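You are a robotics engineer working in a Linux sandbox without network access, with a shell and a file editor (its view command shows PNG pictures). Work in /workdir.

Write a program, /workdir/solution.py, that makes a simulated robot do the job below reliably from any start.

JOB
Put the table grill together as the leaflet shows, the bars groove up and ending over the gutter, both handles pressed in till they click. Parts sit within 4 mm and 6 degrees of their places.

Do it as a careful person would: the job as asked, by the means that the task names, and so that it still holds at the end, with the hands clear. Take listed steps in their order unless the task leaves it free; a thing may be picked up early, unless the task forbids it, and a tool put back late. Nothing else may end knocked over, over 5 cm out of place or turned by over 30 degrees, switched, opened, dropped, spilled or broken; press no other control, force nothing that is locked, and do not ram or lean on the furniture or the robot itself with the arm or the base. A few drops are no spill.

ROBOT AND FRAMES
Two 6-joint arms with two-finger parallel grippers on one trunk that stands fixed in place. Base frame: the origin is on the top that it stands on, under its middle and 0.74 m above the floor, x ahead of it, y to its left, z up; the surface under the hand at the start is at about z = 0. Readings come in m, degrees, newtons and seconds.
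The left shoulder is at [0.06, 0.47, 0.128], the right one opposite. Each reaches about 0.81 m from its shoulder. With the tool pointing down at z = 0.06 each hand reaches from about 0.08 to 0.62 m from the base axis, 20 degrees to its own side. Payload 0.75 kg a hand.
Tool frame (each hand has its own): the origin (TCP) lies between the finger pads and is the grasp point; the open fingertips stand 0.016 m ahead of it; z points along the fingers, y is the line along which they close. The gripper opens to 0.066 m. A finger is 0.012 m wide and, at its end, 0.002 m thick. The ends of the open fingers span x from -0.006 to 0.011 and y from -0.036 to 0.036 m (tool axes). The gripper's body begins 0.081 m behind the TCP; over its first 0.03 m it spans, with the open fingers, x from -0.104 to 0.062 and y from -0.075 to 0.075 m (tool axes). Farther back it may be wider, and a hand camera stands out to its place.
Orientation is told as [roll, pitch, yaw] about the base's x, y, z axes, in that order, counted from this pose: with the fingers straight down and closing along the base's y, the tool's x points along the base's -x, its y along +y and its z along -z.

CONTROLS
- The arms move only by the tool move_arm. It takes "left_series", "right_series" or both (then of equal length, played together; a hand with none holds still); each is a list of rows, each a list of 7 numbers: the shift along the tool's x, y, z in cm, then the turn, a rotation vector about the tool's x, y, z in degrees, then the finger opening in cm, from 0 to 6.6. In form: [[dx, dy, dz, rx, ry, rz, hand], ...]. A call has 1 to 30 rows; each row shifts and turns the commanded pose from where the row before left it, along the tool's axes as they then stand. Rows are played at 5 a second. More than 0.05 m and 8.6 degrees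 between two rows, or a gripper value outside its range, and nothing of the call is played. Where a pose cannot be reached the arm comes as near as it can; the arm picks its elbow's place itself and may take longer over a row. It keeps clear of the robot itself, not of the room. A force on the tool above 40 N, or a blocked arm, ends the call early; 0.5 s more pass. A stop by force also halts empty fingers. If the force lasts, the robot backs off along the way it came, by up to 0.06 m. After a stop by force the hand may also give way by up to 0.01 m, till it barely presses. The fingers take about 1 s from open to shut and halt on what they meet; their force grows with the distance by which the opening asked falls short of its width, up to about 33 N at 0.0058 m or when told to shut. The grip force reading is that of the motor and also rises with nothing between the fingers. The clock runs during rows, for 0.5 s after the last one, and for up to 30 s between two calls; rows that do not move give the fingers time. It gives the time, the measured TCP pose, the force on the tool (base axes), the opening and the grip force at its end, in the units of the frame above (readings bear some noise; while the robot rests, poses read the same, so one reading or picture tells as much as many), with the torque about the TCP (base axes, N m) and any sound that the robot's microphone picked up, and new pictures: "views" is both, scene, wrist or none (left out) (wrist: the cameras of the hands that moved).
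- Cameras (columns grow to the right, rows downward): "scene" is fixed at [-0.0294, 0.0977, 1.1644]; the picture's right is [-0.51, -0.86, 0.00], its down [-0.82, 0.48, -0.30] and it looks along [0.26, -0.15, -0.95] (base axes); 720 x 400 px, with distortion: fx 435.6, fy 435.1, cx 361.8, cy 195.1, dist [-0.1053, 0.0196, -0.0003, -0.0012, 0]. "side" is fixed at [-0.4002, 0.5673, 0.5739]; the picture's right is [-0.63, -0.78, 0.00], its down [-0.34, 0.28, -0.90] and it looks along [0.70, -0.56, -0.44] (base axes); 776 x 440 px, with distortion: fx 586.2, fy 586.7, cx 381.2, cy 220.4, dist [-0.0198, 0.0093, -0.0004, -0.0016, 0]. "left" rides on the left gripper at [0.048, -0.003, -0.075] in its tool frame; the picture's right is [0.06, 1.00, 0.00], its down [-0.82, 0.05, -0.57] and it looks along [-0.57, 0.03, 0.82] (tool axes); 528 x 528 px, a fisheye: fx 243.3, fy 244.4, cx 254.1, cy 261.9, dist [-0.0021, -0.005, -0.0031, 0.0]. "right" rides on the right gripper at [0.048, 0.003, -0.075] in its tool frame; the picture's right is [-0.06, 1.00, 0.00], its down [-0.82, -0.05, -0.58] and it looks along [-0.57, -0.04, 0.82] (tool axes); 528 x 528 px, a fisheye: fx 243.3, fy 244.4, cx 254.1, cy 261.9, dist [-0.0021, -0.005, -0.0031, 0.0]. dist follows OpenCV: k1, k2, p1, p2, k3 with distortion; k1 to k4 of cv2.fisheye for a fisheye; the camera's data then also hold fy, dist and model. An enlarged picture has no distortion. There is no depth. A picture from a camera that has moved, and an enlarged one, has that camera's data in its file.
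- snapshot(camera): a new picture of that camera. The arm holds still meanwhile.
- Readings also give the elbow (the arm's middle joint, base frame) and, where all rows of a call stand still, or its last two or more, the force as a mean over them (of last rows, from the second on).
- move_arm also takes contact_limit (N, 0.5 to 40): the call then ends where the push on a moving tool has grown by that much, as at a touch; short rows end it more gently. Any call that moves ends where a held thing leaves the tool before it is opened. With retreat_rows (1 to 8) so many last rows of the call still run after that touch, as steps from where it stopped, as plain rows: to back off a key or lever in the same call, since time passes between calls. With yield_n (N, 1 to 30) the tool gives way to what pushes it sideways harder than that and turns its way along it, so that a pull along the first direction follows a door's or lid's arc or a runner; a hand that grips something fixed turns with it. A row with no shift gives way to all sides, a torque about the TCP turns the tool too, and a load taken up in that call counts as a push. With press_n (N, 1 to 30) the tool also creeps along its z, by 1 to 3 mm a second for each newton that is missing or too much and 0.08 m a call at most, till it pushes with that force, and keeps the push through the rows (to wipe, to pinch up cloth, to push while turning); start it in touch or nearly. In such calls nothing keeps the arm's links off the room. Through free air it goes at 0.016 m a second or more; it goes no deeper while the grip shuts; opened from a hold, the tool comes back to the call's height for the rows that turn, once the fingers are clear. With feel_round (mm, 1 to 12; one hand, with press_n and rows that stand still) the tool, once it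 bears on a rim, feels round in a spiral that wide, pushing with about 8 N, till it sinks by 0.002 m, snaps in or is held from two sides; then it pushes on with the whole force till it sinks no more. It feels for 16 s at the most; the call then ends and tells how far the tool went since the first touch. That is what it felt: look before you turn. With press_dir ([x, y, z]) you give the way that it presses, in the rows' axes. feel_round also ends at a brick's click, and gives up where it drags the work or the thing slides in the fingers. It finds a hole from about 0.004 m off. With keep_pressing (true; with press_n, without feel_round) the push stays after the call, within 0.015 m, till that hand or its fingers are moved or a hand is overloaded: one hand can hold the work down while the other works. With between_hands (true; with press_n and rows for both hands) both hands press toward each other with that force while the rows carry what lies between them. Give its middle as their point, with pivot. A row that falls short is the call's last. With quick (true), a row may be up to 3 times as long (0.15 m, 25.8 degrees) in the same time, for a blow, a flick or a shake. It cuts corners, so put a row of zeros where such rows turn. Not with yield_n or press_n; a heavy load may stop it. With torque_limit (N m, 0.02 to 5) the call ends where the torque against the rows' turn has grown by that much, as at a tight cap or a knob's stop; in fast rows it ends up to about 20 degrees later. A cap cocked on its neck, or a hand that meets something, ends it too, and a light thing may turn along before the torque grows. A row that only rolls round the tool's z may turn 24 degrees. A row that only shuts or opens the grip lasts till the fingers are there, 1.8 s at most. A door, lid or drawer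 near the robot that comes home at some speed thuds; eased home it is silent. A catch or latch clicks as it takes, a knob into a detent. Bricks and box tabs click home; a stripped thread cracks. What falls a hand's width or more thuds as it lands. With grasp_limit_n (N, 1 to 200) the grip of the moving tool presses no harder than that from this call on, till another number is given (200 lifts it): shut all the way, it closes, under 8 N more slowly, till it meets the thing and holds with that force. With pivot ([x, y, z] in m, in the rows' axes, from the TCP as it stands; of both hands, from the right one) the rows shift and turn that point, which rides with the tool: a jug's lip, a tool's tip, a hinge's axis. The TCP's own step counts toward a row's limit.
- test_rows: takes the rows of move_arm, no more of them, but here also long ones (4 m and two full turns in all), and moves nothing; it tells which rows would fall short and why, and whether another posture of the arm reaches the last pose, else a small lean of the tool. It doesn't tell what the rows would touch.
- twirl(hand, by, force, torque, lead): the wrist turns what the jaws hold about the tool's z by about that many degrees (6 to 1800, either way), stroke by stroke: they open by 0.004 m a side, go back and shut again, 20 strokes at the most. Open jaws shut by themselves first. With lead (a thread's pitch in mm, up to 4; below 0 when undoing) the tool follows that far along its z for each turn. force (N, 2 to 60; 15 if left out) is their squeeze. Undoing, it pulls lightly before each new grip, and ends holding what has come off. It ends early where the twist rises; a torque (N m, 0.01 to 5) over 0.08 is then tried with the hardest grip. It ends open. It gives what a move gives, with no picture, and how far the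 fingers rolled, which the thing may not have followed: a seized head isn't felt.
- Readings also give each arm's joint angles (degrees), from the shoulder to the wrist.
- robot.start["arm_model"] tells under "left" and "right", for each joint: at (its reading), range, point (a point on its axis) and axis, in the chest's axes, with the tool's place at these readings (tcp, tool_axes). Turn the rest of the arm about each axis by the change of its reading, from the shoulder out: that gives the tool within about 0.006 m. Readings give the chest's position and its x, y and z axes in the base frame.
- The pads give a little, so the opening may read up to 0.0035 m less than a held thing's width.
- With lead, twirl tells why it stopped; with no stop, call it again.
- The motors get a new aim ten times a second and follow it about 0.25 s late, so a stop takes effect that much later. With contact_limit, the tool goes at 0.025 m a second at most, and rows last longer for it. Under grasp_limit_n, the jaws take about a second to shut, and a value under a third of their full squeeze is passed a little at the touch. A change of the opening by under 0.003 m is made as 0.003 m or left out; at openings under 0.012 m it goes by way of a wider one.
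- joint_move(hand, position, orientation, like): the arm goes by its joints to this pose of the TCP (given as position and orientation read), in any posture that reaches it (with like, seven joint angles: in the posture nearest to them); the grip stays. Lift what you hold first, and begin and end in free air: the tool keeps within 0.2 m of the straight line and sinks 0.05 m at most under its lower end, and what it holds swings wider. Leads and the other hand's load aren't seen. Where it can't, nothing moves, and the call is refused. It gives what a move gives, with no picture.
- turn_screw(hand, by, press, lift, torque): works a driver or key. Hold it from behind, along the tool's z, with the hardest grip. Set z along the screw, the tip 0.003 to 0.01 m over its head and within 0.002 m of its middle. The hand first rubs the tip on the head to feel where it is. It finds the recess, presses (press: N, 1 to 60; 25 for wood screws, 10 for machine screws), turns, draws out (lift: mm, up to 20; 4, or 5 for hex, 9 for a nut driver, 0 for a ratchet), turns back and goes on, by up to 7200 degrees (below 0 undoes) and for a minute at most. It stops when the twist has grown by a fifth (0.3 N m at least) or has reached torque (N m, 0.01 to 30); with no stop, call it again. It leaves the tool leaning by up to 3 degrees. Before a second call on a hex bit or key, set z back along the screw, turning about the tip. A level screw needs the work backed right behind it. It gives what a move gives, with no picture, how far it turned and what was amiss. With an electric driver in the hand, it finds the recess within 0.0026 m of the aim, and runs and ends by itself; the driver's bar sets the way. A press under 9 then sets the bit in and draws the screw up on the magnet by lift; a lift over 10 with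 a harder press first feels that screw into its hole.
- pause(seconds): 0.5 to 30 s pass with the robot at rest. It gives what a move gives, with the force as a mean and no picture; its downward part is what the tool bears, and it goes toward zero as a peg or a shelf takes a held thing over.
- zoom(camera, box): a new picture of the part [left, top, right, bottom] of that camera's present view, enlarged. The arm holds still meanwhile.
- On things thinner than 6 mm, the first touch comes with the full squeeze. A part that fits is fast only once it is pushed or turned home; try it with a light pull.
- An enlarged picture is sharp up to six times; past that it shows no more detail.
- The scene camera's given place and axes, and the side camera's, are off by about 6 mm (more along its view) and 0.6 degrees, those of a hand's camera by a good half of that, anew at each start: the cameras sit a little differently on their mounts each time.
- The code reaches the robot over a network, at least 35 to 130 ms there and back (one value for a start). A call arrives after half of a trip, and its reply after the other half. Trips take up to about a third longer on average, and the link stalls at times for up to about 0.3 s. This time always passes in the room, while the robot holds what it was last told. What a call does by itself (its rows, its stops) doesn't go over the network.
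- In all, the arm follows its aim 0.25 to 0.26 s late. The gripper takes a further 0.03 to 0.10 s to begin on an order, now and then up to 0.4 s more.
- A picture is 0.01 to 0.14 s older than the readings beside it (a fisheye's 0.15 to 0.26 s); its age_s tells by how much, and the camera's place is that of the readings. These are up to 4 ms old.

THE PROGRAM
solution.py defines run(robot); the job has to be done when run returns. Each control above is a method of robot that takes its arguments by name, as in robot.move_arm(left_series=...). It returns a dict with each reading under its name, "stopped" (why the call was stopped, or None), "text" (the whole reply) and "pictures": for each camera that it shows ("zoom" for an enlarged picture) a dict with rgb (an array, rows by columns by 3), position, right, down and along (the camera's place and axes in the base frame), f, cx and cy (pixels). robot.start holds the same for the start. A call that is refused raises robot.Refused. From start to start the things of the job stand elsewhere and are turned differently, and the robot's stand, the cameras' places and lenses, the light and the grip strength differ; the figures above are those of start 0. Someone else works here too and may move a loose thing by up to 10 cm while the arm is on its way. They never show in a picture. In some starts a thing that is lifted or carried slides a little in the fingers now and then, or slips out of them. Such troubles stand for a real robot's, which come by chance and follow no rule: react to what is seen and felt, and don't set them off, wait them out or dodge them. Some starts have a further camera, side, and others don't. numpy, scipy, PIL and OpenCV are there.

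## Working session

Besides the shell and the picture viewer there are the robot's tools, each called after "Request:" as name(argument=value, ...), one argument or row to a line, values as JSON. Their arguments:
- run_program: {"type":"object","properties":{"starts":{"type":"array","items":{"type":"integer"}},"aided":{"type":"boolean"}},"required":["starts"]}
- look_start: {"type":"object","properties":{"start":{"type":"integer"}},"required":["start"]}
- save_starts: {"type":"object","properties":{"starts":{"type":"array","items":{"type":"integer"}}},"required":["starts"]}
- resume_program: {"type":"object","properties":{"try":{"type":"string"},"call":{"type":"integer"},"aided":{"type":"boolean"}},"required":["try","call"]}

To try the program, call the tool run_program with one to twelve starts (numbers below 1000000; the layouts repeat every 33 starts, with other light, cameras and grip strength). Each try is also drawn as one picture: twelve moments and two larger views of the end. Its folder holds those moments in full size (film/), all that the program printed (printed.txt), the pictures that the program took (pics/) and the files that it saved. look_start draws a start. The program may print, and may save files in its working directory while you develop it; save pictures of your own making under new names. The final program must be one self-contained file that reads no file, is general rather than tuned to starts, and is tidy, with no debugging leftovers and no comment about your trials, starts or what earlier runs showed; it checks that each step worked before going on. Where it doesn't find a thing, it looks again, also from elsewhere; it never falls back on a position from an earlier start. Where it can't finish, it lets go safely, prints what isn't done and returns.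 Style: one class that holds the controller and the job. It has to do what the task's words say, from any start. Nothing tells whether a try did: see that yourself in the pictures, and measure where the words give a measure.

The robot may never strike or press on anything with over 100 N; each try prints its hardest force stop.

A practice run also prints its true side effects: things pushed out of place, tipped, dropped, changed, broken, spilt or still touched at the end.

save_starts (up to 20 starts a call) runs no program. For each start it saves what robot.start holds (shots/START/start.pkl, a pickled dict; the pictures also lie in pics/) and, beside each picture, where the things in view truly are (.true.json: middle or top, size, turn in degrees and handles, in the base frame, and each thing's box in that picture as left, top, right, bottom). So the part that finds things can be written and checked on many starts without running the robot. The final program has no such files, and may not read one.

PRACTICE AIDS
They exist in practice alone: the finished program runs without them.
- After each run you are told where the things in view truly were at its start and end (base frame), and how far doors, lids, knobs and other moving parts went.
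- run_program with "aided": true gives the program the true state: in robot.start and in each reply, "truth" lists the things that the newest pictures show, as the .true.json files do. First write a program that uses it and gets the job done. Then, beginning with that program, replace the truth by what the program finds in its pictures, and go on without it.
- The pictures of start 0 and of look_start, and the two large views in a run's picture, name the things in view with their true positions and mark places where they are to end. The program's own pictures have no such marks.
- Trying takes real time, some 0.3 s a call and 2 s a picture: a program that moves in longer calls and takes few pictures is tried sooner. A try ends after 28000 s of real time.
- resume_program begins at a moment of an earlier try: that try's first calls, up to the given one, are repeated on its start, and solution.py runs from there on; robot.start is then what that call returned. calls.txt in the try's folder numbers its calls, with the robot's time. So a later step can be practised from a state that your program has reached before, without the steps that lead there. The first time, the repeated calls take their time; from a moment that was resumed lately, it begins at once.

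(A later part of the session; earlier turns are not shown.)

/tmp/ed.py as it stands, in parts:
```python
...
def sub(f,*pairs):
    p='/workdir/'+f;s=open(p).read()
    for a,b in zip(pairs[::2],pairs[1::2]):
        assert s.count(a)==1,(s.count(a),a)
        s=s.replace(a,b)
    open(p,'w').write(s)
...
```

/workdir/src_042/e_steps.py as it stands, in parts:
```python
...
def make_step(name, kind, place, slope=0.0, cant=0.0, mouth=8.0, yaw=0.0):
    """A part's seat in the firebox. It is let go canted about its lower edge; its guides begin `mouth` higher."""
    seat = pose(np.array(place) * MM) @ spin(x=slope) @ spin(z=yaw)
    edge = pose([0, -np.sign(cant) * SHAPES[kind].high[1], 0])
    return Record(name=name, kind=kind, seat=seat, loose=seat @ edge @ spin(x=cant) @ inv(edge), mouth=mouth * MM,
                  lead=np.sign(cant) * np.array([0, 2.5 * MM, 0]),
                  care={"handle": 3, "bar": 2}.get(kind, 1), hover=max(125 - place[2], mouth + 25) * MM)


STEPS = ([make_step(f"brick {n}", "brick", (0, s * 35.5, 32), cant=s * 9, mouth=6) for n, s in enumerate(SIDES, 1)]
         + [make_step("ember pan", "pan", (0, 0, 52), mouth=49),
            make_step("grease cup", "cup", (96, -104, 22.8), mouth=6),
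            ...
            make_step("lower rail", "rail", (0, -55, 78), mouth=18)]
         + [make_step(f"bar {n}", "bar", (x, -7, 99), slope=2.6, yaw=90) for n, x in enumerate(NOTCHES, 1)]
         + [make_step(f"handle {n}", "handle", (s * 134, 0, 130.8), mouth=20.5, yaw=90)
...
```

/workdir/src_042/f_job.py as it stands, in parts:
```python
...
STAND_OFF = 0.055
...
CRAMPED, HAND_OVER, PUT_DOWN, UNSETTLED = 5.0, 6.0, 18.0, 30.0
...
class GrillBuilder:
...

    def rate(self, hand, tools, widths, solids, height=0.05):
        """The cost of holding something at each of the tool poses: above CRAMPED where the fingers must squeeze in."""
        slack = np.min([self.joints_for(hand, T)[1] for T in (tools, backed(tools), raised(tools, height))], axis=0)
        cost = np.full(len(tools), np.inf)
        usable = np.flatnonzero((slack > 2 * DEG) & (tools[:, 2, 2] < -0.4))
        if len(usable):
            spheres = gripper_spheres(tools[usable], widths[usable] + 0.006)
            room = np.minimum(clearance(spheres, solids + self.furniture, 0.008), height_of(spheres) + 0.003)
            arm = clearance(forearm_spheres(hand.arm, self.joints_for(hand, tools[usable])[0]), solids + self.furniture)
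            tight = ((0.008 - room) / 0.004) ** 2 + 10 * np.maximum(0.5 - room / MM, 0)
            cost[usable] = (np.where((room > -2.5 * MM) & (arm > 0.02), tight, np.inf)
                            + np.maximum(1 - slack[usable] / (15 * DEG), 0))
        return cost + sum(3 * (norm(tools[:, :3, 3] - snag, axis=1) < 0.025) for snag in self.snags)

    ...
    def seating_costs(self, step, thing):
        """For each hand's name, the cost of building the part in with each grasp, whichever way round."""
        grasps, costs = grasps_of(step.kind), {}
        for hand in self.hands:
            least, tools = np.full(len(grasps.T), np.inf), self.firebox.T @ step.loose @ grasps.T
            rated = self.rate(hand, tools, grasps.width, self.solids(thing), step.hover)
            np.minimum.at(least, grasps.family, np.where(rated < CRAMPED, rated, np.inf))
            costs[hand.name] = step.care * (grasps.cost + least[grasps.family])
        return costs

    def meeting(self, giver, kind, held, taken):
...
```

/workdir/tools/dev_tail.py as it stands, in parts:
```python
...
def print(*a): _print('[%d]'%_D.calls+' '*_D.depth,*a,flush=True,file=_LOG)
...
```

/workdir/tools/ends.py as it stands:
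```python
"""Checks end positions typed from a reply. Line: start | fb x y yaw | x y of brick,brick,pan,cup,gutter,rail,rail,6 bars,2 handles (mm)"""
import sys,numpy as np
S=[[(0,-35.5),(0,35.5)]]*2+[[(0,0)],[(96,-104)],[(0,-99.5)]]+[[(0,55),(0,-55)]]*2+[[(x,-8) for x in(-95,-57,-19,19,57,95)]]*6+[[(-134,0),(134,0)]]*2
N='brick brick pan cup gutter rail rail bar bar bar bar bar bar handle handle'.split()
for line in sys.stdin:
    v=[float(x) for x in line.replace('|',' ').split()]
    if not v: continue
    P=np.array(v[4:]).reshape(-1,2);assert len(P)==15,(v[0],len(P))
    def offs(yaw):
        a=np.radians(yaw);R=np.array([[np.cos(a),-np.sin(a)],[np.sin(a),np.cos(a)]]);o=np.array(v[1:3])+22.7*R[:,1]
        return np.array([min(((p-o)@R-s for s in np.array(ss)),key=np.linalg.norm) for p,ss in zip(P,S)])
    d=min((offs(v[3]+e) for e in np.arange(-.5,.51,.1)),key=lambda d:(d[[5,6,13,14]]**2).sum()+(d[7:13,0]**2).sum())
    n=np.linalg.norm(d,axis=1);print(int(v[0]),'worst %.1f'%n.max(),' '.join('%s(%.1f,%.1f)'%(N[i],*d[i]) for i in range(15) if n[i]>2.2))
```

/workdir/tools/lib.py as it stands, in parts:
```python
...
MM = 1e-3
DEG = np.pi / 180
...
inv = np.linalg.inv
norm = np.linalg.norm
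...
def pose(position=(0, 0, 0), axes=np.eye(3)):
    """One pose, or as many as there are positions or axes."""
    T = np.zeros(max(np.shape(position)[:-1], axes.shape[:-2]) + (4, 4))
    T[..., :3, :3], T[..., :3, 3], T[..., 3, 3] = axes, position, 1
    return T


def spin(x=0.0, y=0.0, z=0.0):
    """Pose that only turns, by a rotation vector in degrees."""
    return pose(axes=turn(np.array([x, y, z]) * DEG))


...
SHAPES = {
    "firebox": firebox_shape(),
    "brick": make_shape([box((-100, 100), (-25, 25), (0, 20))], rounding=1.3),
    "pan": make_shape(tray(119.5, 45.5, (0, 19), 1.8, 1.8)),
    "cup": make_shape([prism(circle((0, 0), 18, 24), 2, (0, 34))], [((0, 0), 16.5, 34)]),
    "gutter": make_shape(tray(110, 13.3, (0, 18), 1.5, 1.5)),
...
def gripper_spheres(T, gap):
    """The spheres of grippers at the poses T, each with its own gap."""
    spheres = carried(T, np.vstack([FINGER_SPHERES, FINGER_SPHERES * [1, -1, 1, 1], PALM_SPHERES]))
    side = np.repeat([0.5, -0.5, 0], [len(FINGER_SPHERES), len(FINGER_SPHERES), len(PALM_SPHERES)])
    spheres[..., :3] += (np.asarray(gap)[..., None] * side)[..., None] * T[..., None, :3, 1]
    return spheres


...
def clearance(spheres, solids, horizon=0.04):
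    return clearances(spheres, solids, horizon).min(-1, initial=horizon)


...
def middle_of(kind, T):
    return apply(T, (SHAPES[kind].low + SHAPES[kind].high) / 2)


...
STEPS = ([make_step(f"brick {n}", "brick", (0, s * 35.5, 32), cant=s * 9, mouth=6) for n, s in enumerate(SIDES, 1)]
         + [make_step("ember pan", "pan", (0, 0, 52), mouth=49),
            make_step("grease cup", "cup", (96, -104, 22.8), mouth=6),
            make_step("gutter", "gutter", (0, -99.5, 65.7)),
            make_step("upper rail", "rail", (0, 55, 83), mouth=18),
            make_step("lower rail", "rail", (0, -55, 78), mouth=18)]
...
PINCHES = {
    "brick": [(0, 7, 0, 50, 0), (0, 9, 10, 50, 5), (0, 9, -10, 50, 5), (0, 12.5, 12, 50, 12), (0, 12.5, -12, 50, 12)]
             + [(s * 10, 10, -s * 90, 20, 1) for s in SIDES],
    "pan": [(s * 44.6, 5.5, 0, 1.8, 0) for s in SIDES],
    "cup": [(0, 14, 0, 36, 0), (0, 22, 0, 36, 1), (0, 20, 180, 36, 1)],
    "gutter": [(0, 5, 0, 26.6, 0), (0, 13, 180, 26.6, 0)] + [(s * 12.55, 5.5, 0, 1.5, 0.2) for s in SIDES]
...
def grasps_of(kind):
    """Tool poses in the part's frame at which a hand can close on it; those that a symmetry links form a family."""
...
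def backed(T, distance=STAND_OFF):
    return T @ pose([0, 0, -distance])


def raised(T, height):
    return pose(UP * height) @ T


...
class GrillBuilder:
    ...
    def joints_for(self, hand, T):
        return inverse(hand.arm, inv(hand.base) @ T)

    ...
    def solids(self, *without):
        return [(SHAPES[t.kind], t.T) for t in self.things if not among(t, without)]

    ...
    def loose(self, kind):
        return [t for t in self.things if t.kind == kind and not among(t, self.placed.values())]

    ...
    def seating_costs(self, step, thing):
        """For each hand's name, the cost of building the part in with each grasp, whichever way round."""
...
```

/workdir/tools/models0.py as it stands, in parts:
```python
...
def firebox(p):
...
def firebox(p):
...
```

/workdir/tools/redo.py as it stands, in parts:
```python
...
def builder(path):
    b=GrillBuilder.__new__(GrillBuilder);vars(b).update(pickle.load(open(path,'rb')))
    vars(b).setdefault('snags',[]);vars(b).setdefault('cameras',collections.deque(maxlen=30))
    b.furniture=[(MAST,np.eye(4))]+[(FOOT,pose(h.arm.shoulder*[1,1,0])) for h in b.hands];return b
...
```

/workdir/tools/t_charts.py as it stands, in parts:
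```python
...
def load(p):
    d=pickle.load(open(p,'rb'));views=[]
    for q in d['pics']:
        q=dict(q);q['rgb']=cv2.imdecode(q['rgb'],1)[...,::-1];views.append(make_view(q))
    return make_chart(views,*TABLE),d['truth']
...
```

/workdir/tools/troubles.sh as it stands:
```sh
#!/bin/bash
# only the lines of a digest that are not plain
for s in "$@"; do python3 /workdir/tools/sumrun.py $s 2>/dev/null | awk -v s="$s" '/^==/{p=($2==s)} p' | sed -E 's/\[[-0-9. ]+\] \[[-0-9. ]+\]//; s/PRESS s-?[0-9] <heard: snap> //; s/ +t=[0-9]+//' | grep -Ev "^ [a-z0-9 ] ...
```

View /workdir/runs/042_start23/film.png

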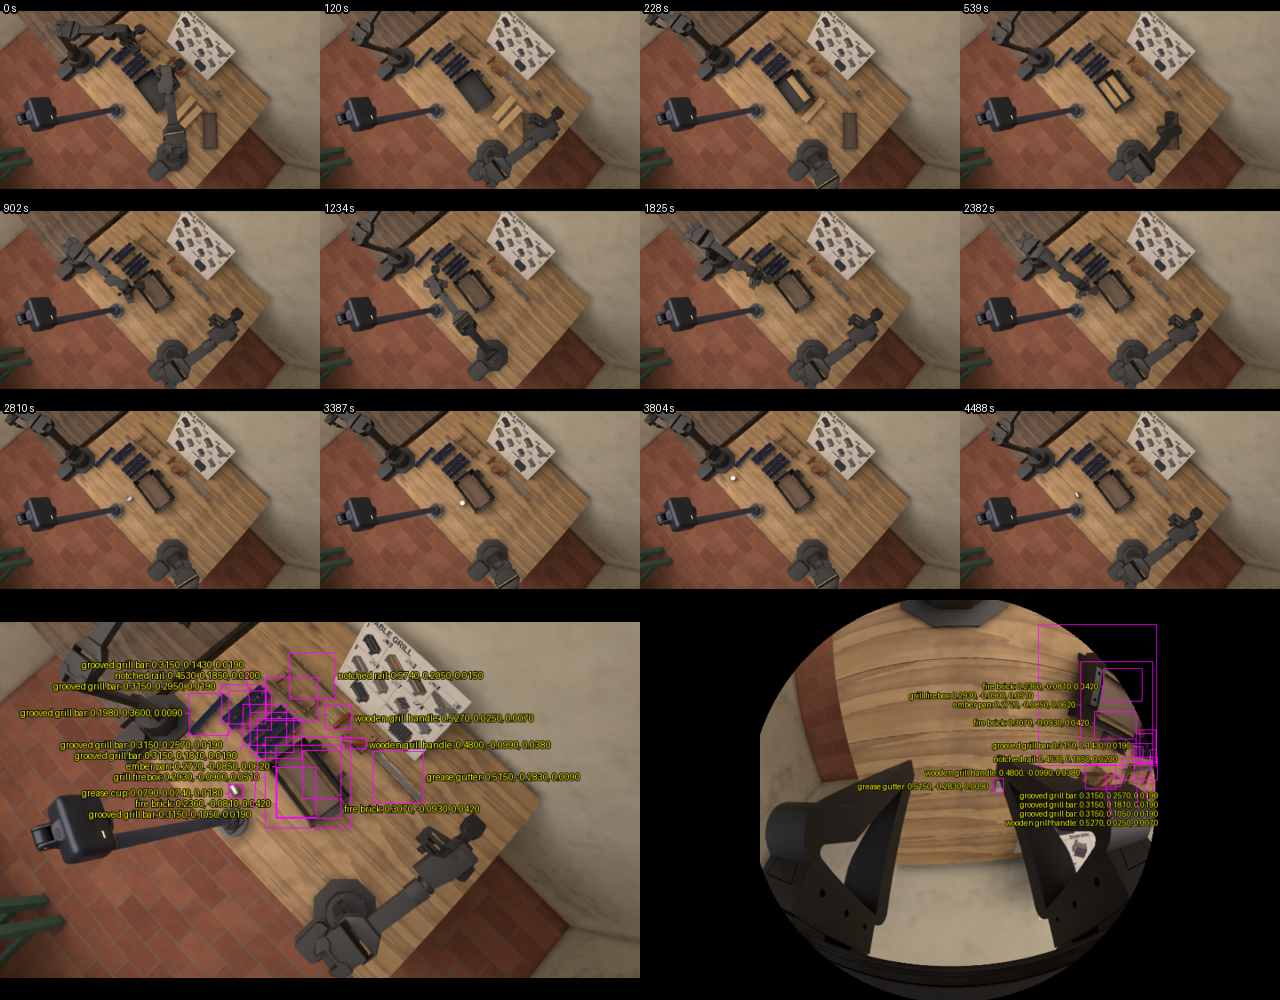

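```bash
cd /workdir; export OMP_NUM_THREADS=1; sed -n 64,135p runs/042_start23/dev.txt | cut -c1-150 | awk '!/plan_pick/ || n++%6==0'; ls runs/042_start23/*.pkl; cat > /tmp/t3.py <<'E'
import sys;sys.path.insert(0,'/workdir/tools')
from redo import *
import glob
P=sorted(glob.glob('runs/042_start23/state*'))
p=[x for x in P if int(x[-8:-4])<482][-1]
b=builder(p);print(p,b.firebox.T[:3,3]*1000,np.degrees(np.arctan2(b.firebox.T[1,0],b.firebox.T[0,0])))
st=STEPS[3];seat=b.firebox.T@st.seat;print('seat',seat[:3,3]*1000)
print([(t.kind,np.round(middle_of(t.kind,t.T)*1000)) for t in b.things if norm((t.T-seat)[:2,3])<0.2])
th=b.loose('cup')[0];G=grasps_of('cup')
c=b.seating_costs(st,th);print({k:(round(v.min(),1),int(np.isfinite(v).sum())) for k,v in c.items()})
for hand in b.hands:
    tools=seat@G.T
    sl=[b.joints_for(hand,T)[1] for T in (tools,backed(tools),raised(tools,st.hover))]
    sp=gripper_spheres(tools,G.width+.006)
    room=clearance(sp,b.solids(th)+b.furniture,.008);room0=clearance(sp,[(SHAPES['firebox'],b.firebox.T)],.008)
    print(hand.name,'n',len(tools),'reach',[(s>2*DEG).sum() for s in sl],'room>0',(room>0).sum(),(room0>0).sum())
    ok=room0>0
    s=np.min(sl,0);k=np.argsort(-np.where(ok,s,-9))[:6]
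    for i in k: print('  z',np.round(tools[i,:3,2],2),'slack',[round(x[i]/DEG,1) for x in sl],'room %.1f %.1f'%(room[i]*1000,room0[i]*1000),b.joints_for(hand,tools[i])[0]/DEG)
print(b.hands[0].arm.limits/DEG)
E
python3 /tmp/t3.py
```

```text
[263]  TROUBLE the pan has slipped out of the fingers  ['install', 'travel', '_follow2', 'follow', '_play2', 'play', 'send']
[263] ember pan: the pan has slipped out of the fingers
[264] take_stock 
[286]  check_grill 
[293] take_stock  pan:0.75! han:0.51 bar:0.43 n=20 saved t=614 real 797
[293] pick ember pan
[297]    fit refit/pan n=2 sup 0.64/0.62/0.66 firm 0.61 cnt 342 d [-4.  -5.4  0.1] [0. 0. 0.]   others [0.92, 0.92, 0.64, 0.64, 0.64, 0.61]
[297]  plan_pick pan ember pan right cost 1.0 at [ -2.7 -44.6  22.6] z [ 0.3 -0.  -0.9]
[301]    fit reach_for/pan n=1 sup 0.68/0.67 firm 0.59 cnt 106 d [-0.4 -0.4 -0.4] [ 0.3 -0.1 -0.1]   others 
[305]  close_on right pan gap 1.6
[306] install right ember pan
[310]    fit weigh/pan n=2 sup 0.79/0.73/0.80 firm 0.77 cnt 217 d [-0.4  0.7  0.2] [-0.4 -0.7 -0.1]   others [0.79, 0.79]
[323]  sink right 0.7
[328]    fit seen_at_seat/pan n=2 sup 0.80/0.84/0.70 firm 0.78 cnt 242 d [0.2 1.1 1.2] [ 0.1 -0.   0.1]   others 
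[328]  verify ember pan pan off seat [ 1.1 -0.1  1.2] [ 0.  -0.1  0.1]
[328] build_in ember pan saved t=672 real 872
[328] check_grill 
[335] pick grease cup
[341]    fit refit/cup n=2 sup 0.65/0.63/0.65 firm 0.56 cnt 97 d [-5.8 -0.2 -0.2] [-0.2 -0.1 -0.3]   others [0.65, 0.64, 0.63, 0.34, 0.29, 0.24]
[345]    fit reach_for/cup n=1 sup 0.65/0.64 firm 0.61 cnt 46 d [-1.1  0.3  0.7] [ 0. -1. -0.]   others 
[349]  close_on right cup gap 34.8
[350] put_down right grease cup
[350]  plan_pick cup grease cup left cost 18.0 at [ 0.  0. 30.] z [ 0. -0. -1.]
[350]  plan_pick cup grease cup left cost 18.0 at [ 0.  0. 30.] z [ 0. -0. -1.]
[350]  plan_pick cup grease cup right cost 18.2 at [ 1.2  0.7 30.8] z [-0.2 -0.1 -1. ]
[357]  sink right 0.3
[360] pick grease cup
[369]    fit refit/cup n=2 sup 0.71/0.67/0.72 firm 0.65 cnt 99 d [1.1 1.9 2.8] [ 0.4 -0.8  0.9]   others [0.72, 0.71, 0.71, 0.71, 0.71, 0.69]
[373]    fit reach_for/cup n=1 sup 0.60/0.60 firm 0.51 cnt 48 d [-0.5 -0.8  0.1] [-0.3 -0.1  0. ]   others 
[377]  close_on left cup gap 34.8
[378] put_down left grease cup
[378]  plan_pick cup grease cup left cost 18.0 at [-0. -0. 30.] z [ 0.  0. -1.]
[378]  plan_pick cup grease cup left cost 18.0 at [-0.  0. 30.] z [ 0. -0. -1.]
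[378]  plan_pick cup grease cup left cost 18.0 at [ 0.  0. 30.] z [ 0. -0. -1.]
[378]  plan_pick cup grease cup left cost 18.0 at [ 0.  0. 30.] z [ 0. -0. -1.]
[385]  sink left 0.9
[388] pick grease cup
runs/042_start23/charts.pkl
runs/042_start23/dump.pkl
runs/042_start23/moves.pkl
runs/042_start23/state_0051.pkl
runs/042_start23/state_0085.pkl
runs/042_start23/state_0120.pkl
runs/042_start23/state_0209.pkl
runs/042_start23/state_0241.pkl
runs/042_start23/state_0293.pkl
runs/042_start23/state_0328.pkl
runs/042_start23/state_0793.pkl
runs/042_start23/state_1251.pkl
runs/042_start23/state_1501.pkl
runs/042_start23/state_1619.pkl
runs/042_start23/state_1801.pkl
runs/042_start23/state_1844.pkl
runs/042_start23/state_0328.pkl [275.4 -90.   -0. ] 81.86122217978657
seat [391.9  -9.7  22.8]
[('firebox', array([298., -93.,  50.])), ('brick', array([309., -96.,  42.])), ('brick', array([241., -84.,  42.])), ('pan', array([276., -89.,  63.])), ('bar', array([322., 142.,   9.])), ('bar', array([322., 103.,   9.])), ('handle', array([ 483., -105.,   35.])), ('handle', array([532.,  18.,   8.])), ('block', array([524., -96.,  11.]))]
{'left': (np.float64(inf), 0), 'right': (np.float64(inf), 0)}
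left n 1800 reach [np.int64(580), np.int64(479), np.int64(450)] room>0 168 222
  z [-0.6 -0.4 -0.7] slack [np.float64(1.7), np.float64(-16.0), np.float64(-16.0)] room 1.1 1.1 [-41.1  63.3  29.1 -43.7  96.5 100.6]
  z [-0.6 -0.4 -0.7] slack [np.float64(0.7), np.float64(-16.0), np.float64(-16.0)] room 1.1 1.1 [-41.1  63.2  27.9 -43.8  97.5  99.6]
  z [-0.5 -0.4 -0.8] slack [np.float64(3.2), np.float64(-16.0), np.float64(-16.0)] room 0.4 0.4 [-42.4  61.5  30.5 -38.9  95.2  99.8]
  z [-0.5 -0.4 -0.8] slack [np.float64(2.0), np.float64(-16.0), np.float64(-16.0)] room 0.4 0.4 [-42.4  61.3  29.2 -39.   96.3  98.9]
  z [-0.6 -0.5 -0.6] slack [np.float64(-0.5), np.float64(-16.0), np.float64(-16.0)] room 1.0 1.0 [-39.9  65.5  27.3 -48.4  98.  101.1]
  z [-0.6 -0.5 -0.6] slack [np.float64(-0.9), np.float64(-16.0), np.float64(-16.0)] room 1.0 1.0 [-39.9  65.3  26.3 -48.6  98.9 100.1]
right n 1800 reach [np.int64(699), np.int64(586), np.int64(533)] room>0 168 222
  z [ 0.1 -0.  -1. ] slack [np.float64(18.7), np.float64(13.5), np.float64(-8.6)] room 0.4 0.4 [55.4 46.3 49.3 -4.1 81.9 64.2]
  z [ 0.1 -0.  -1. ] slack [np.float64(18.7), np.float64(13.5), np.float64(-8.6)] room 0.4 0.4 [  55.4   46.3   49.3   -4.1   81.9 -115.8]
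  z [-0.5 -0.2 -0.8] slack [np.float64(-16.0), np.float64(-16.0), np.float64(-16.0)] room 4.5 4.5 [  48.4   70.3   11.2   19.8  128.6 -145.3]
  z [-0.4 -0.2 -0.9] slack [np.float64(-16.0), np.float64(-16.0), np.float64(-16.0)] room 1.8 1.8 [  49.6   69.1   11.2   13.9  121.1 -147.3]
  z [-0.5 -0.2 -0.9] slack [np.float64(-16.0), np.float64(-16.0), np.float64(-16.0)] room 4.2 4.2 [  49.    69.3   11.2   16.8  125.3 -146.3]
  z [-0.5 -0.2 -0.9] slack [np.float64(-16.0), np.float64(-16.0), np.float64(-16.0)] room 4.2 4.2 [  49.    70.    11.2   16.7  124.6 -146.5]
[[-170.   170. ]
 [ -99.    65. ]
 [  27.2  151.2]
 [-170.   170. ]
 [  10.   121. ]
 [-170.   170. ]]
```

```bash
cd /workdir; export OMP_NUM_THREADS=1; cat > tools/t_reach.py <<'E'
"""Feasibility of each step's seat over firebox poses. t_reach.py [n shifts] [kinds]"""
import sys;sys.path.insert(0,'/workdir/tools')
from redo import *
import json,glob,multiprocessing as mp
FB={20:(279,-30,-169),21:(287,-87,-85),22:(299,-95,-91),23:(294,-90,83),24:(287,-51,-89),25:(285,103,98),26:(265,-64,163),27:(213,47,-76),28:(309,46,-95),29:(235,-52,-95),30:(293,114,5),31:(212,14,6)}
for p in glob.glob('/workdir/data/first/*.pkl'):
    t=[t for t in pickle.load(open(p,'rb'))['truth'] if 'firebox' in t['name']][0];FB[int(p.split('start')[1][:-4])%33]=(t['centre'][0]*1000,t['centre'][1]*1000,t['yaw'])
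b=builder('/workdir/runs/042_start23/state_0328.pkl')
for h in b.hands: h.base=np.eye(4)
KINDS=sys.argv[2].split(',') if len(sys.argv)>2 else None
def one(a):
    n,x,y,yaw=a;b.firebox.T=pose([x*MM,y*MM,0])@spin(z=yaw)@pose([0,.0227,0]);b.things=[b.firebox];out=[]
    for st in STEPS:
        if (not KINDS or st.kind in KINDS) and st.name not in('bar 2','bar 3','bar 4','bar 5'):
            c=min(v.min() for v in b.seating_costs(st,None).values())/st.care
            if c>5: out.append('%s:%.0f'%(st.name,c))
        b.things.append(Record(kind=st.kind,T=b.firebox.T@st.seat))
    return a,out
if __name__=='__main__':
    rng=np.random.default_rng(1);A=[];K=int(sys.argv[1])
    for n,(x,y,yaw) in sorted(FB.items()):
        for k in range(K+1):
            r,a=(rng.uniform(40,100),rng.uniform(0,6.283)) if k else (0,0)
            if np.hypot(x+r*np.cos(a),y+r*np.sin(a))>175: A.append((n,round(x+r*np.cos(a)),round(y+r*np.sin(a)),yaw))
    print({n:tuple(round(v) for v in FB[n]) for n in sorted(FB)} if not K else '')
    with mp.Pool(2) as P: R=P.map(one,A)
    for a,o in R:
        if any('inf' in s for s in o) or (o and not K): print(a,' '.join(o))
    print('infeasible',sum(any('inf' in s for s in o) for a,o in R),'of',len(R))
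E
time python3 tools/t_reach.py 0; time python3 tools/t_reach.py 6
```

```text
{0: (232, -52, 10), 1: (311, 49, 178), 2: (267, 77, -178), 3: (200, 61, -97), 4: (330, 29, -88), 5: (339, -100, -95), 6: (349, 102, -85), 7: (233, 93, -16), 8: (233, 40, -86), 9: (299, 13, 171), 10: (237, 66, 1), 11: (344, -38, -92), 12: (266, 28, 1), 13: (244, 3, -96), 14: (354, 6, -85), 15: (325, -43, -86), 16: (347, -5, -97), 17: (287, 62, -90), 18: (267, -47, 180), 19: (327, 116, 88), 20: (279, -30, -169), 21: (287, -87, -85), 22: (299, -95, -91), 23: (294, -90, 83), 24: (287, -51, -89), 25: (285, 103, 98), 26: (265, -64, 163), 27: (213, 47, -76), 28: (309, 46, -95), 29: (235, -52, -95), 30: (293, 114, 5), 31: (212, 14, 6)}
(23, 294, -90, 83) grease cup:inf
infeasible 1 of 32

(23, 294, -90, 83) grease cup:inf
(23, 330, -59, 83) grease cup:inf
(23, 351, -53, 83) grease cup:inf
(23, 369, -134, 83) grease cup:inf
infeasible 4 of 217
real	0m24.239s
user	0m46.512s
sys	0m0.216s

real	2m33.:00s
user	4m54.897s
sys	0m0.391s
```

```bash
cd /workdir; export OMP_NUM_THREADS=1; cat > /tmp/t4.py <<'E'
import sys;sys.path.insert(0,'/workdir/tools')
from redo import *
b=builder('/workdir/runs/042_start23/state_0328.pkl')
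for h in b.hands: h.base=np.eye(4)
st=STEPS[3]
def table(label):
    print(label)
    for yaw in (75,83,98):
        row=''
        for y in (-140,-90,-40):
            for x in (270,294,310,330,350,370,390):
                b.firebox.T=pose([x*MM,y*MM,0])@spin(z=yaw)@pose([0,.0227,0]);b.things=[b.firebox]
                c=min(v.min() for v in b.seating_costs(st,None).values());row+='%5.1f'%c
            row+=' |'
        print(yaw,row)
table('as is')
st.hover=.033;table('hover 33')
P=lib.PINCHES['cup']
lib.PINCHES['cup']=P+[(0,27,0,36,4)];grasps_of.cache_clear();table('+ shallow')
lib.PINCHES['cup']=P+[(17.25,24,0,1.5,4)];grasps_of.cache_clear();table('+ wall');print(np.unique(grasps_of('cup').width,return_counts=True))
E
time python3 /tmp/t4.py
```

```text
as is
75   2.3  3.0  3.2  3.9  inf  inf  inf |  4.0  inf  inf  inf  inf  inf  inf |  3.3  5.5  6.0  inf  inf  inf  inf |
83   2.5  3.1  3.3  5.6  inf  inf  inf |  5.7  inf  inf  inf  inf  inf  inf |  2.1  3.2  3.7  5.8  inf  inf  inf |
98   2.9  3.1  3.4  5.4  inf  inf  inf |  1.9  1.9  2.4  5.2  5.3  6.1  inf |  1.9  1.9  1.9  1.9  2.2  5.2  5.4 |
hover 33
75   2.3  2.3  2.9  3.1  3.6  5.9  inf |  3.1  3.7  5.9  inf  inf  inf  inf |  3.0  3.2  3.7  5.5  inf  inf  inf |
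83   2.3  2.7  3.1  3.1  3.8  5.9  inf |  3.2  5.5  6.0  inf  inf  inf  inf |  1.9  2.6  3.1  3.4  5.3  inf  inf |
98   2.1  3.1  3.1  3.1  3.7  5.6  inf |  1.9  1.9  1.9  2.5  5.3  5.6  inf |  1.9  1.9  1.9  1.9  1.9  2.7  3.9 |
+ shallow
75   2.3  2.3  2.9  3.1  3.6  5.9  inf |  3.1  3.7  5.9  inf  inf  inf  inf |  3.0  3.2  3.7  5.5  inf  inf  inf |
83   2.3  2.7  3.1  3.1  3.8  5.9  inf |  3.2  5.5  6.0  inf  inf  inf  inf |  1.9  2.6  3.1  3.4  5.3  inf  inf |
98   2.1  3.1  3.1  3.1  3.7  5.6  inf |  1.9  1.9  1.9  2.5  5.3  5.6  inf |  1.9  1.9  1.9  1.9  1.9  2.7  3.9 |
+ wall
75   2.3  2.3  2.9  3.1  3.6  5.9  inf |  3.1  3.7  5.9  inf  inf  inf  inf |  3.0  3.2  3.7  5.5  inf  inf  inf |
83   2.3  2.7  3.1  3.1  3.8  5.9  inf |  3.2  5.5  6.0  inf  inf  inf  inf |  1.9  2.6  3.1  3.4  5.3  inf  inf |
98   2.1  3.1  3.1  3.1  3.7  5.6  inf |  1.9  1.9  1.9  2.5  5.3  5.6  inf |  1.9  1.9  1.9  1.9  1.9  2.7  3.9 |
(array([0.]), array([1800]))
real	1m6.662s
user	1m6.101s
sys	0m0.255s
```

```bash
cd /workdir; export OMP_NUM_THREADS=1; cat > /tmp/e2.py <<'E'
import sys;sys.path.insert(0,'/workdir/tools')
from ed import *
sub('src/e_steps.py','''    """A part's seat in the firebox. It is let go canted about its lower edge; its guides begin `mouth` higher."""
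    seat = pose(np.array(place) * MM) @ spin(x=slope) @ spin(z=yaw)
    edge = pose([0, -np.sign(cant) * SHAPES[kind].high[1], 0])
    return Record(name=name, kind=kind, seat=seat, loose=seat @ edge @ spin(x=cant) @ inv(edge), mouth=mouth * MM,
                  lead=np.sign(cant) * np.array([0, 2.5 * MM, 0]),
                  care={"handle": 3, "bar": 2}.get(kind, 1), hover=max(125 - place[2], mouth + 25) * MM)
''','''    """A part's seat in the firebox. It is let go canted about its lower edge; its guides begin `mouth` higher.

    Before that it hovers clear of the guides and, but for the cup that hangs outside, of the firebox's rim.
    """
    seat = pose(np.array(place) * MM) @ spin(x=slope) @ spin(z=yaw)
    edge = pose([0, -np.sign(cant) * SHAPES[kind].high[1], 0])
    return Record(name=name, kind=kind, seat=seat, loose=seat @ edge @ spin(x=cant) @ inv(edge), mouth=mouth * MM,
                  lead=np.sign(cant) * np.array([0, 2.5 * MM, 0]), care={"handle": 3, "bar": 2}.get(kind, 1),
                  hover=max(0 if kind == "cup" else 125 - place[2], mouth + 25) * MM)
''','(x, -7, 99)','(x, -7.6, 99)')
sub('src/f_job.py','''        grasps, costs = grasps_of(step.kind), {}
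        for hand in self.hands:
            least, tools = np.full(len(grasps.T), np.inf), self.firebox.T @ step.loose @ grasps.T
            rated = self.rate(hand, tools, grasps.width, self.solids(thing), step.hover)
            np.minimum.at(least, grasps.family, np.where(rated < CRAMPED, rated, np.inf))
''','''        grasps, costs = grasps_of(step.kind), {}
        tools = self.firebox.T @ step.loose @ grasps.T
        both = np.array([self.rate(hand, tools, grasps.width, self.solids(thing), step.hover) for hand in self.hands])
        unavoidable = np.clip(both.min() - 3, 0, 2.5 * CRAMPED)
        for hand, rated in zip(self.hands, both - unavoidable):
            least = np.full(len(grasps.T), np.inf)
            np.minimum.at(least, grasps.family, np.where(rated < CRAMPED, rated, np.inf))
''')
E
python3 /tmp/e2.py; python3 tools/build.py; sed -i '/^st.hover/,$d' /tmp/t4.py; python3 /tmp/t4.py; cat > /tmp/e3.py <<'E'
import sys;sys.path.insert(0,'/workdir/tools')
from ed import *
sub('src/f_job.py','''    def rate(self, hand, tools, widths, solids, height=0.05):''','''    def rate(self, hand, tools, widths, solids, height=STAND_OFF):''',
'''        slack = np.min([self.joints_for(hand, T)[1] for T in (tools, backed(tools), raised(tools, height))], axis=0)
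''','''        around = tools, backed(tools, min(height, STAND_OFF)), raised(tools, height)
        slack = np.min([self.joints_for(hand, T)[1] for T in around], axis=0)
''')
E
cp src/f_job.py /tmp/f_job_keep.py; python3 /tmp/e3.py; python3 tools/build.py; python3 /tmp/t4.py
```

```text
as is
75   2.3  2.3  2.9  3.1  3.6  4.0  5.6 |  3.1  3.7  4.0  5.6  5.8  5.9  inf |  3.0  3.2  3.7  4.0  inf  inf  inf |
83   2.3  2.7  3.1  3.1  3.8  4.0  5.8 |  3.2  4.0  4.0  5.6  5.8  6.2  inf |  1.9  2.6  3.1  3.4  4.0  4.0  inf |
98   2.1  3.1  3.1  3.1  3.7  4.0  5.8 |  1.9  1.9  1.9  2.5  5.3  5.3  inf |  1.9  1.9  1.9  1.9  1.9  2.7  3.9 |
as is
75   2.3  2.3  2.4  3.1  3.2  4.0  5.6 |  3.0  3.3  3.9  5.6  5.8  5.9  inf |  2.4  3.1  3.3  4.0  4.0  inf  inf |
83   2.3  2.3  2.7  3.1  3.3  4.0  5.8 |  3.1  3.5  4.0  5.6  5.8  6.2  inf |  1.9  2.3  2.6  3.1  3.7  4.0  inf |
98   2.0  2.5  3.1  3.1  3.3  4.0  5.8 |  1.9  1.9  1.9  2.1  5.3  5.3  5.2 |  1.9  1.9  1.9  1.9  1.9  2.2  3.4 |
```

```bash
cd /workdir; export OMP_NUM_THREADS=1; cp /tmp/f_job_keep.py src/f_job.py; python3 tools/build.py; W=170 tools/troubles.sh 042_start20 042_start21 042_start22 042_start24 042_start25 042_start26 042_start27 042_start28 042_start29 042_start30 042_start31; cat tools/build.py
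```

```text
== 042_start20
     !![82] the brick does not sit right  verify R16 s3 s-0
 upper rail[388] L10 HO < (left hand): the held thing left the tool> 
     !![311] the rail has slipped out of the fingers  hand_over travel _2    send STOCK (han:0.52! rai:0.82! rai:0.54 bar:0.40 n=20) L8 HO s-0
 handle 2[815] L11 
     !![746] the hand is held back 5.1 9.5 6.1 -0.2 -1.   1.2 lag -1.2  1.   0.7  0.6 -0.1  0.1 F -4.7  8.  12.5 q   7.9  42.7  83.3 -67.4  63. L12 HO s1
 END sim 1[836] sim 1568 real 2035
== 042_start21
 bar 4[540] L20 PD R4 s-0 R9 s2
 bar 5[601] L20 PD R5 s0 R10 s0
 handle 2[800] L11 HO <heard: snap> s-0
 END sim 1[810]  sim 1542 real 2030
== 042_start22
     !![450] the bar had to be pushed free  pick L18 HO s1
 bar 5[616] L18 PD R4 s-1 R9 s0
 handle 1[748] R10 HO <heard: snap> s-0
 END sim 1[830] sim 1645 real 2103
== 042_start24
     !![92] the brick does not sit right  verify R16 s0
 bar 5[647] L18 HO <heard: thud,  (right hand): the held thing left the tool> 
     !![563] the bar has slipped out of the fingers  hand_over let_go   send STOCK (bar:0.74! bar:0.41 n=20) R10 R11 s1
 handle 2[862] L11 HO s19 s18 s0
 END sim 1[882] sim 1603 real 2096
== 042_start25
 brick 1[96] (bar:0.40 n=20) R8 
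     !![62] the fingers land on something  reach_for R9 s0
 brick 2[206] 
     !![108] the brick is not where it was seen  inspect STOCK (bri:0.80! bar:0.41 n=20) R9 s2 
     !![170] the brick does not sit right  verify L16 s0
 grease cup[436] L6 Linf s-0 
     !![281] the cup had to be pushed free  pick L5 s4 s4 s4 s4 s5 s4 s6 s4 s4 s4 s4 s4 PD L2 s1 
     !![398] the cup does not go down  install L2 s0
 END sim 1[917] sim 1663 real 2177
== 042_start26
     !![35] the firebox is not where it was seen  calibrate STOCK
 grease cup[258] R6 PD L2 s3 L2 s2
 handle 2[723] L12 HO s19 s1
 END sim 1[743] sim 1406 real 1847
== 042_start27
 END sim 1[740] sim 1326 real 1771
== 042_start28
 bar 2[404] L3 s3 s3 s3 s2
 END sim 1[721] sim 1338 real 1817
== 042_start29
 END sim 1[728] sim 1333 real 1766
== 042_start30
 bar 2[476] L5 <heard: thud,  (left hand): the held thing left the tool> 
     !![407] the bar has slipped out of the fingers  install travel _2    send STOCK (bar:0.68! bar:0.41 n=20) L10 s1
 bar 6[669] L5 <heard: thud,  (left hand): the held thing left the tool> 
     !![606] the bar has slipped out of the fingers  install travel _2    send STOCK (bar:0.73! bar:0.41 n=20) L6 s0
 END sim 1[838] sim 1583 real 2037
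== 042_start31
 lower rail[327] L0 
     !![292] the fingers did not close on the rail as they should  close_on L0 s1
 bar 6[550] L5 
     !![530] the bar has shifted in the fingers  install s0
 END sim 1[707] sim 1284 real 1700
"""build.py [final | dev [v=N] [resume=runs/X/state_N.pkl] [script=file]]"""
import glob,sys,re,base64,zlib,pickle
files=sorted(glob.glob('/workdir/src/[a-z]_*.py'))
t='\n\n'.join(open(f).read().rstrip('\n')+'\n' for f in files)
open('/workdir/tools/lib.py','w').write(t)
opt=dict(a.split('=') for a in sys.argv[1:] if '=' in a)
if 'final' in sys.argv: open('/workdir/solution.py','w').write(t)
if 'dev' in sys.argv:
    res=None
    if 'resume' in opt:
        d=pickle.load(open(opt['resume'],'rb'))
        for h in d['hands']: h.lens.image=None
        res=(int(re.findall(r'\d+',opt['resume'])[-1]),base64.b64encode(zlib.compress(pickle.dumps(d))).decode())
    script=open(opt['script']).read() if 'script' in opt else 'def SCRIPT(b): b.build();b.finish();_print([s.name for s in b.open_steps()])\n'
    open('/workdir/solution.py','w').write(t+'\nVERBOSE=%s\nRESUME=%r\nDROP=%r\n'%(opt.get('v',1),res,'drop' in opt and (float(opt['drop']),opt.get('kinds','brick pan cup gutter rail bar handle')))+script+open('/workdir/tools/dev_tail.py').read())
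```

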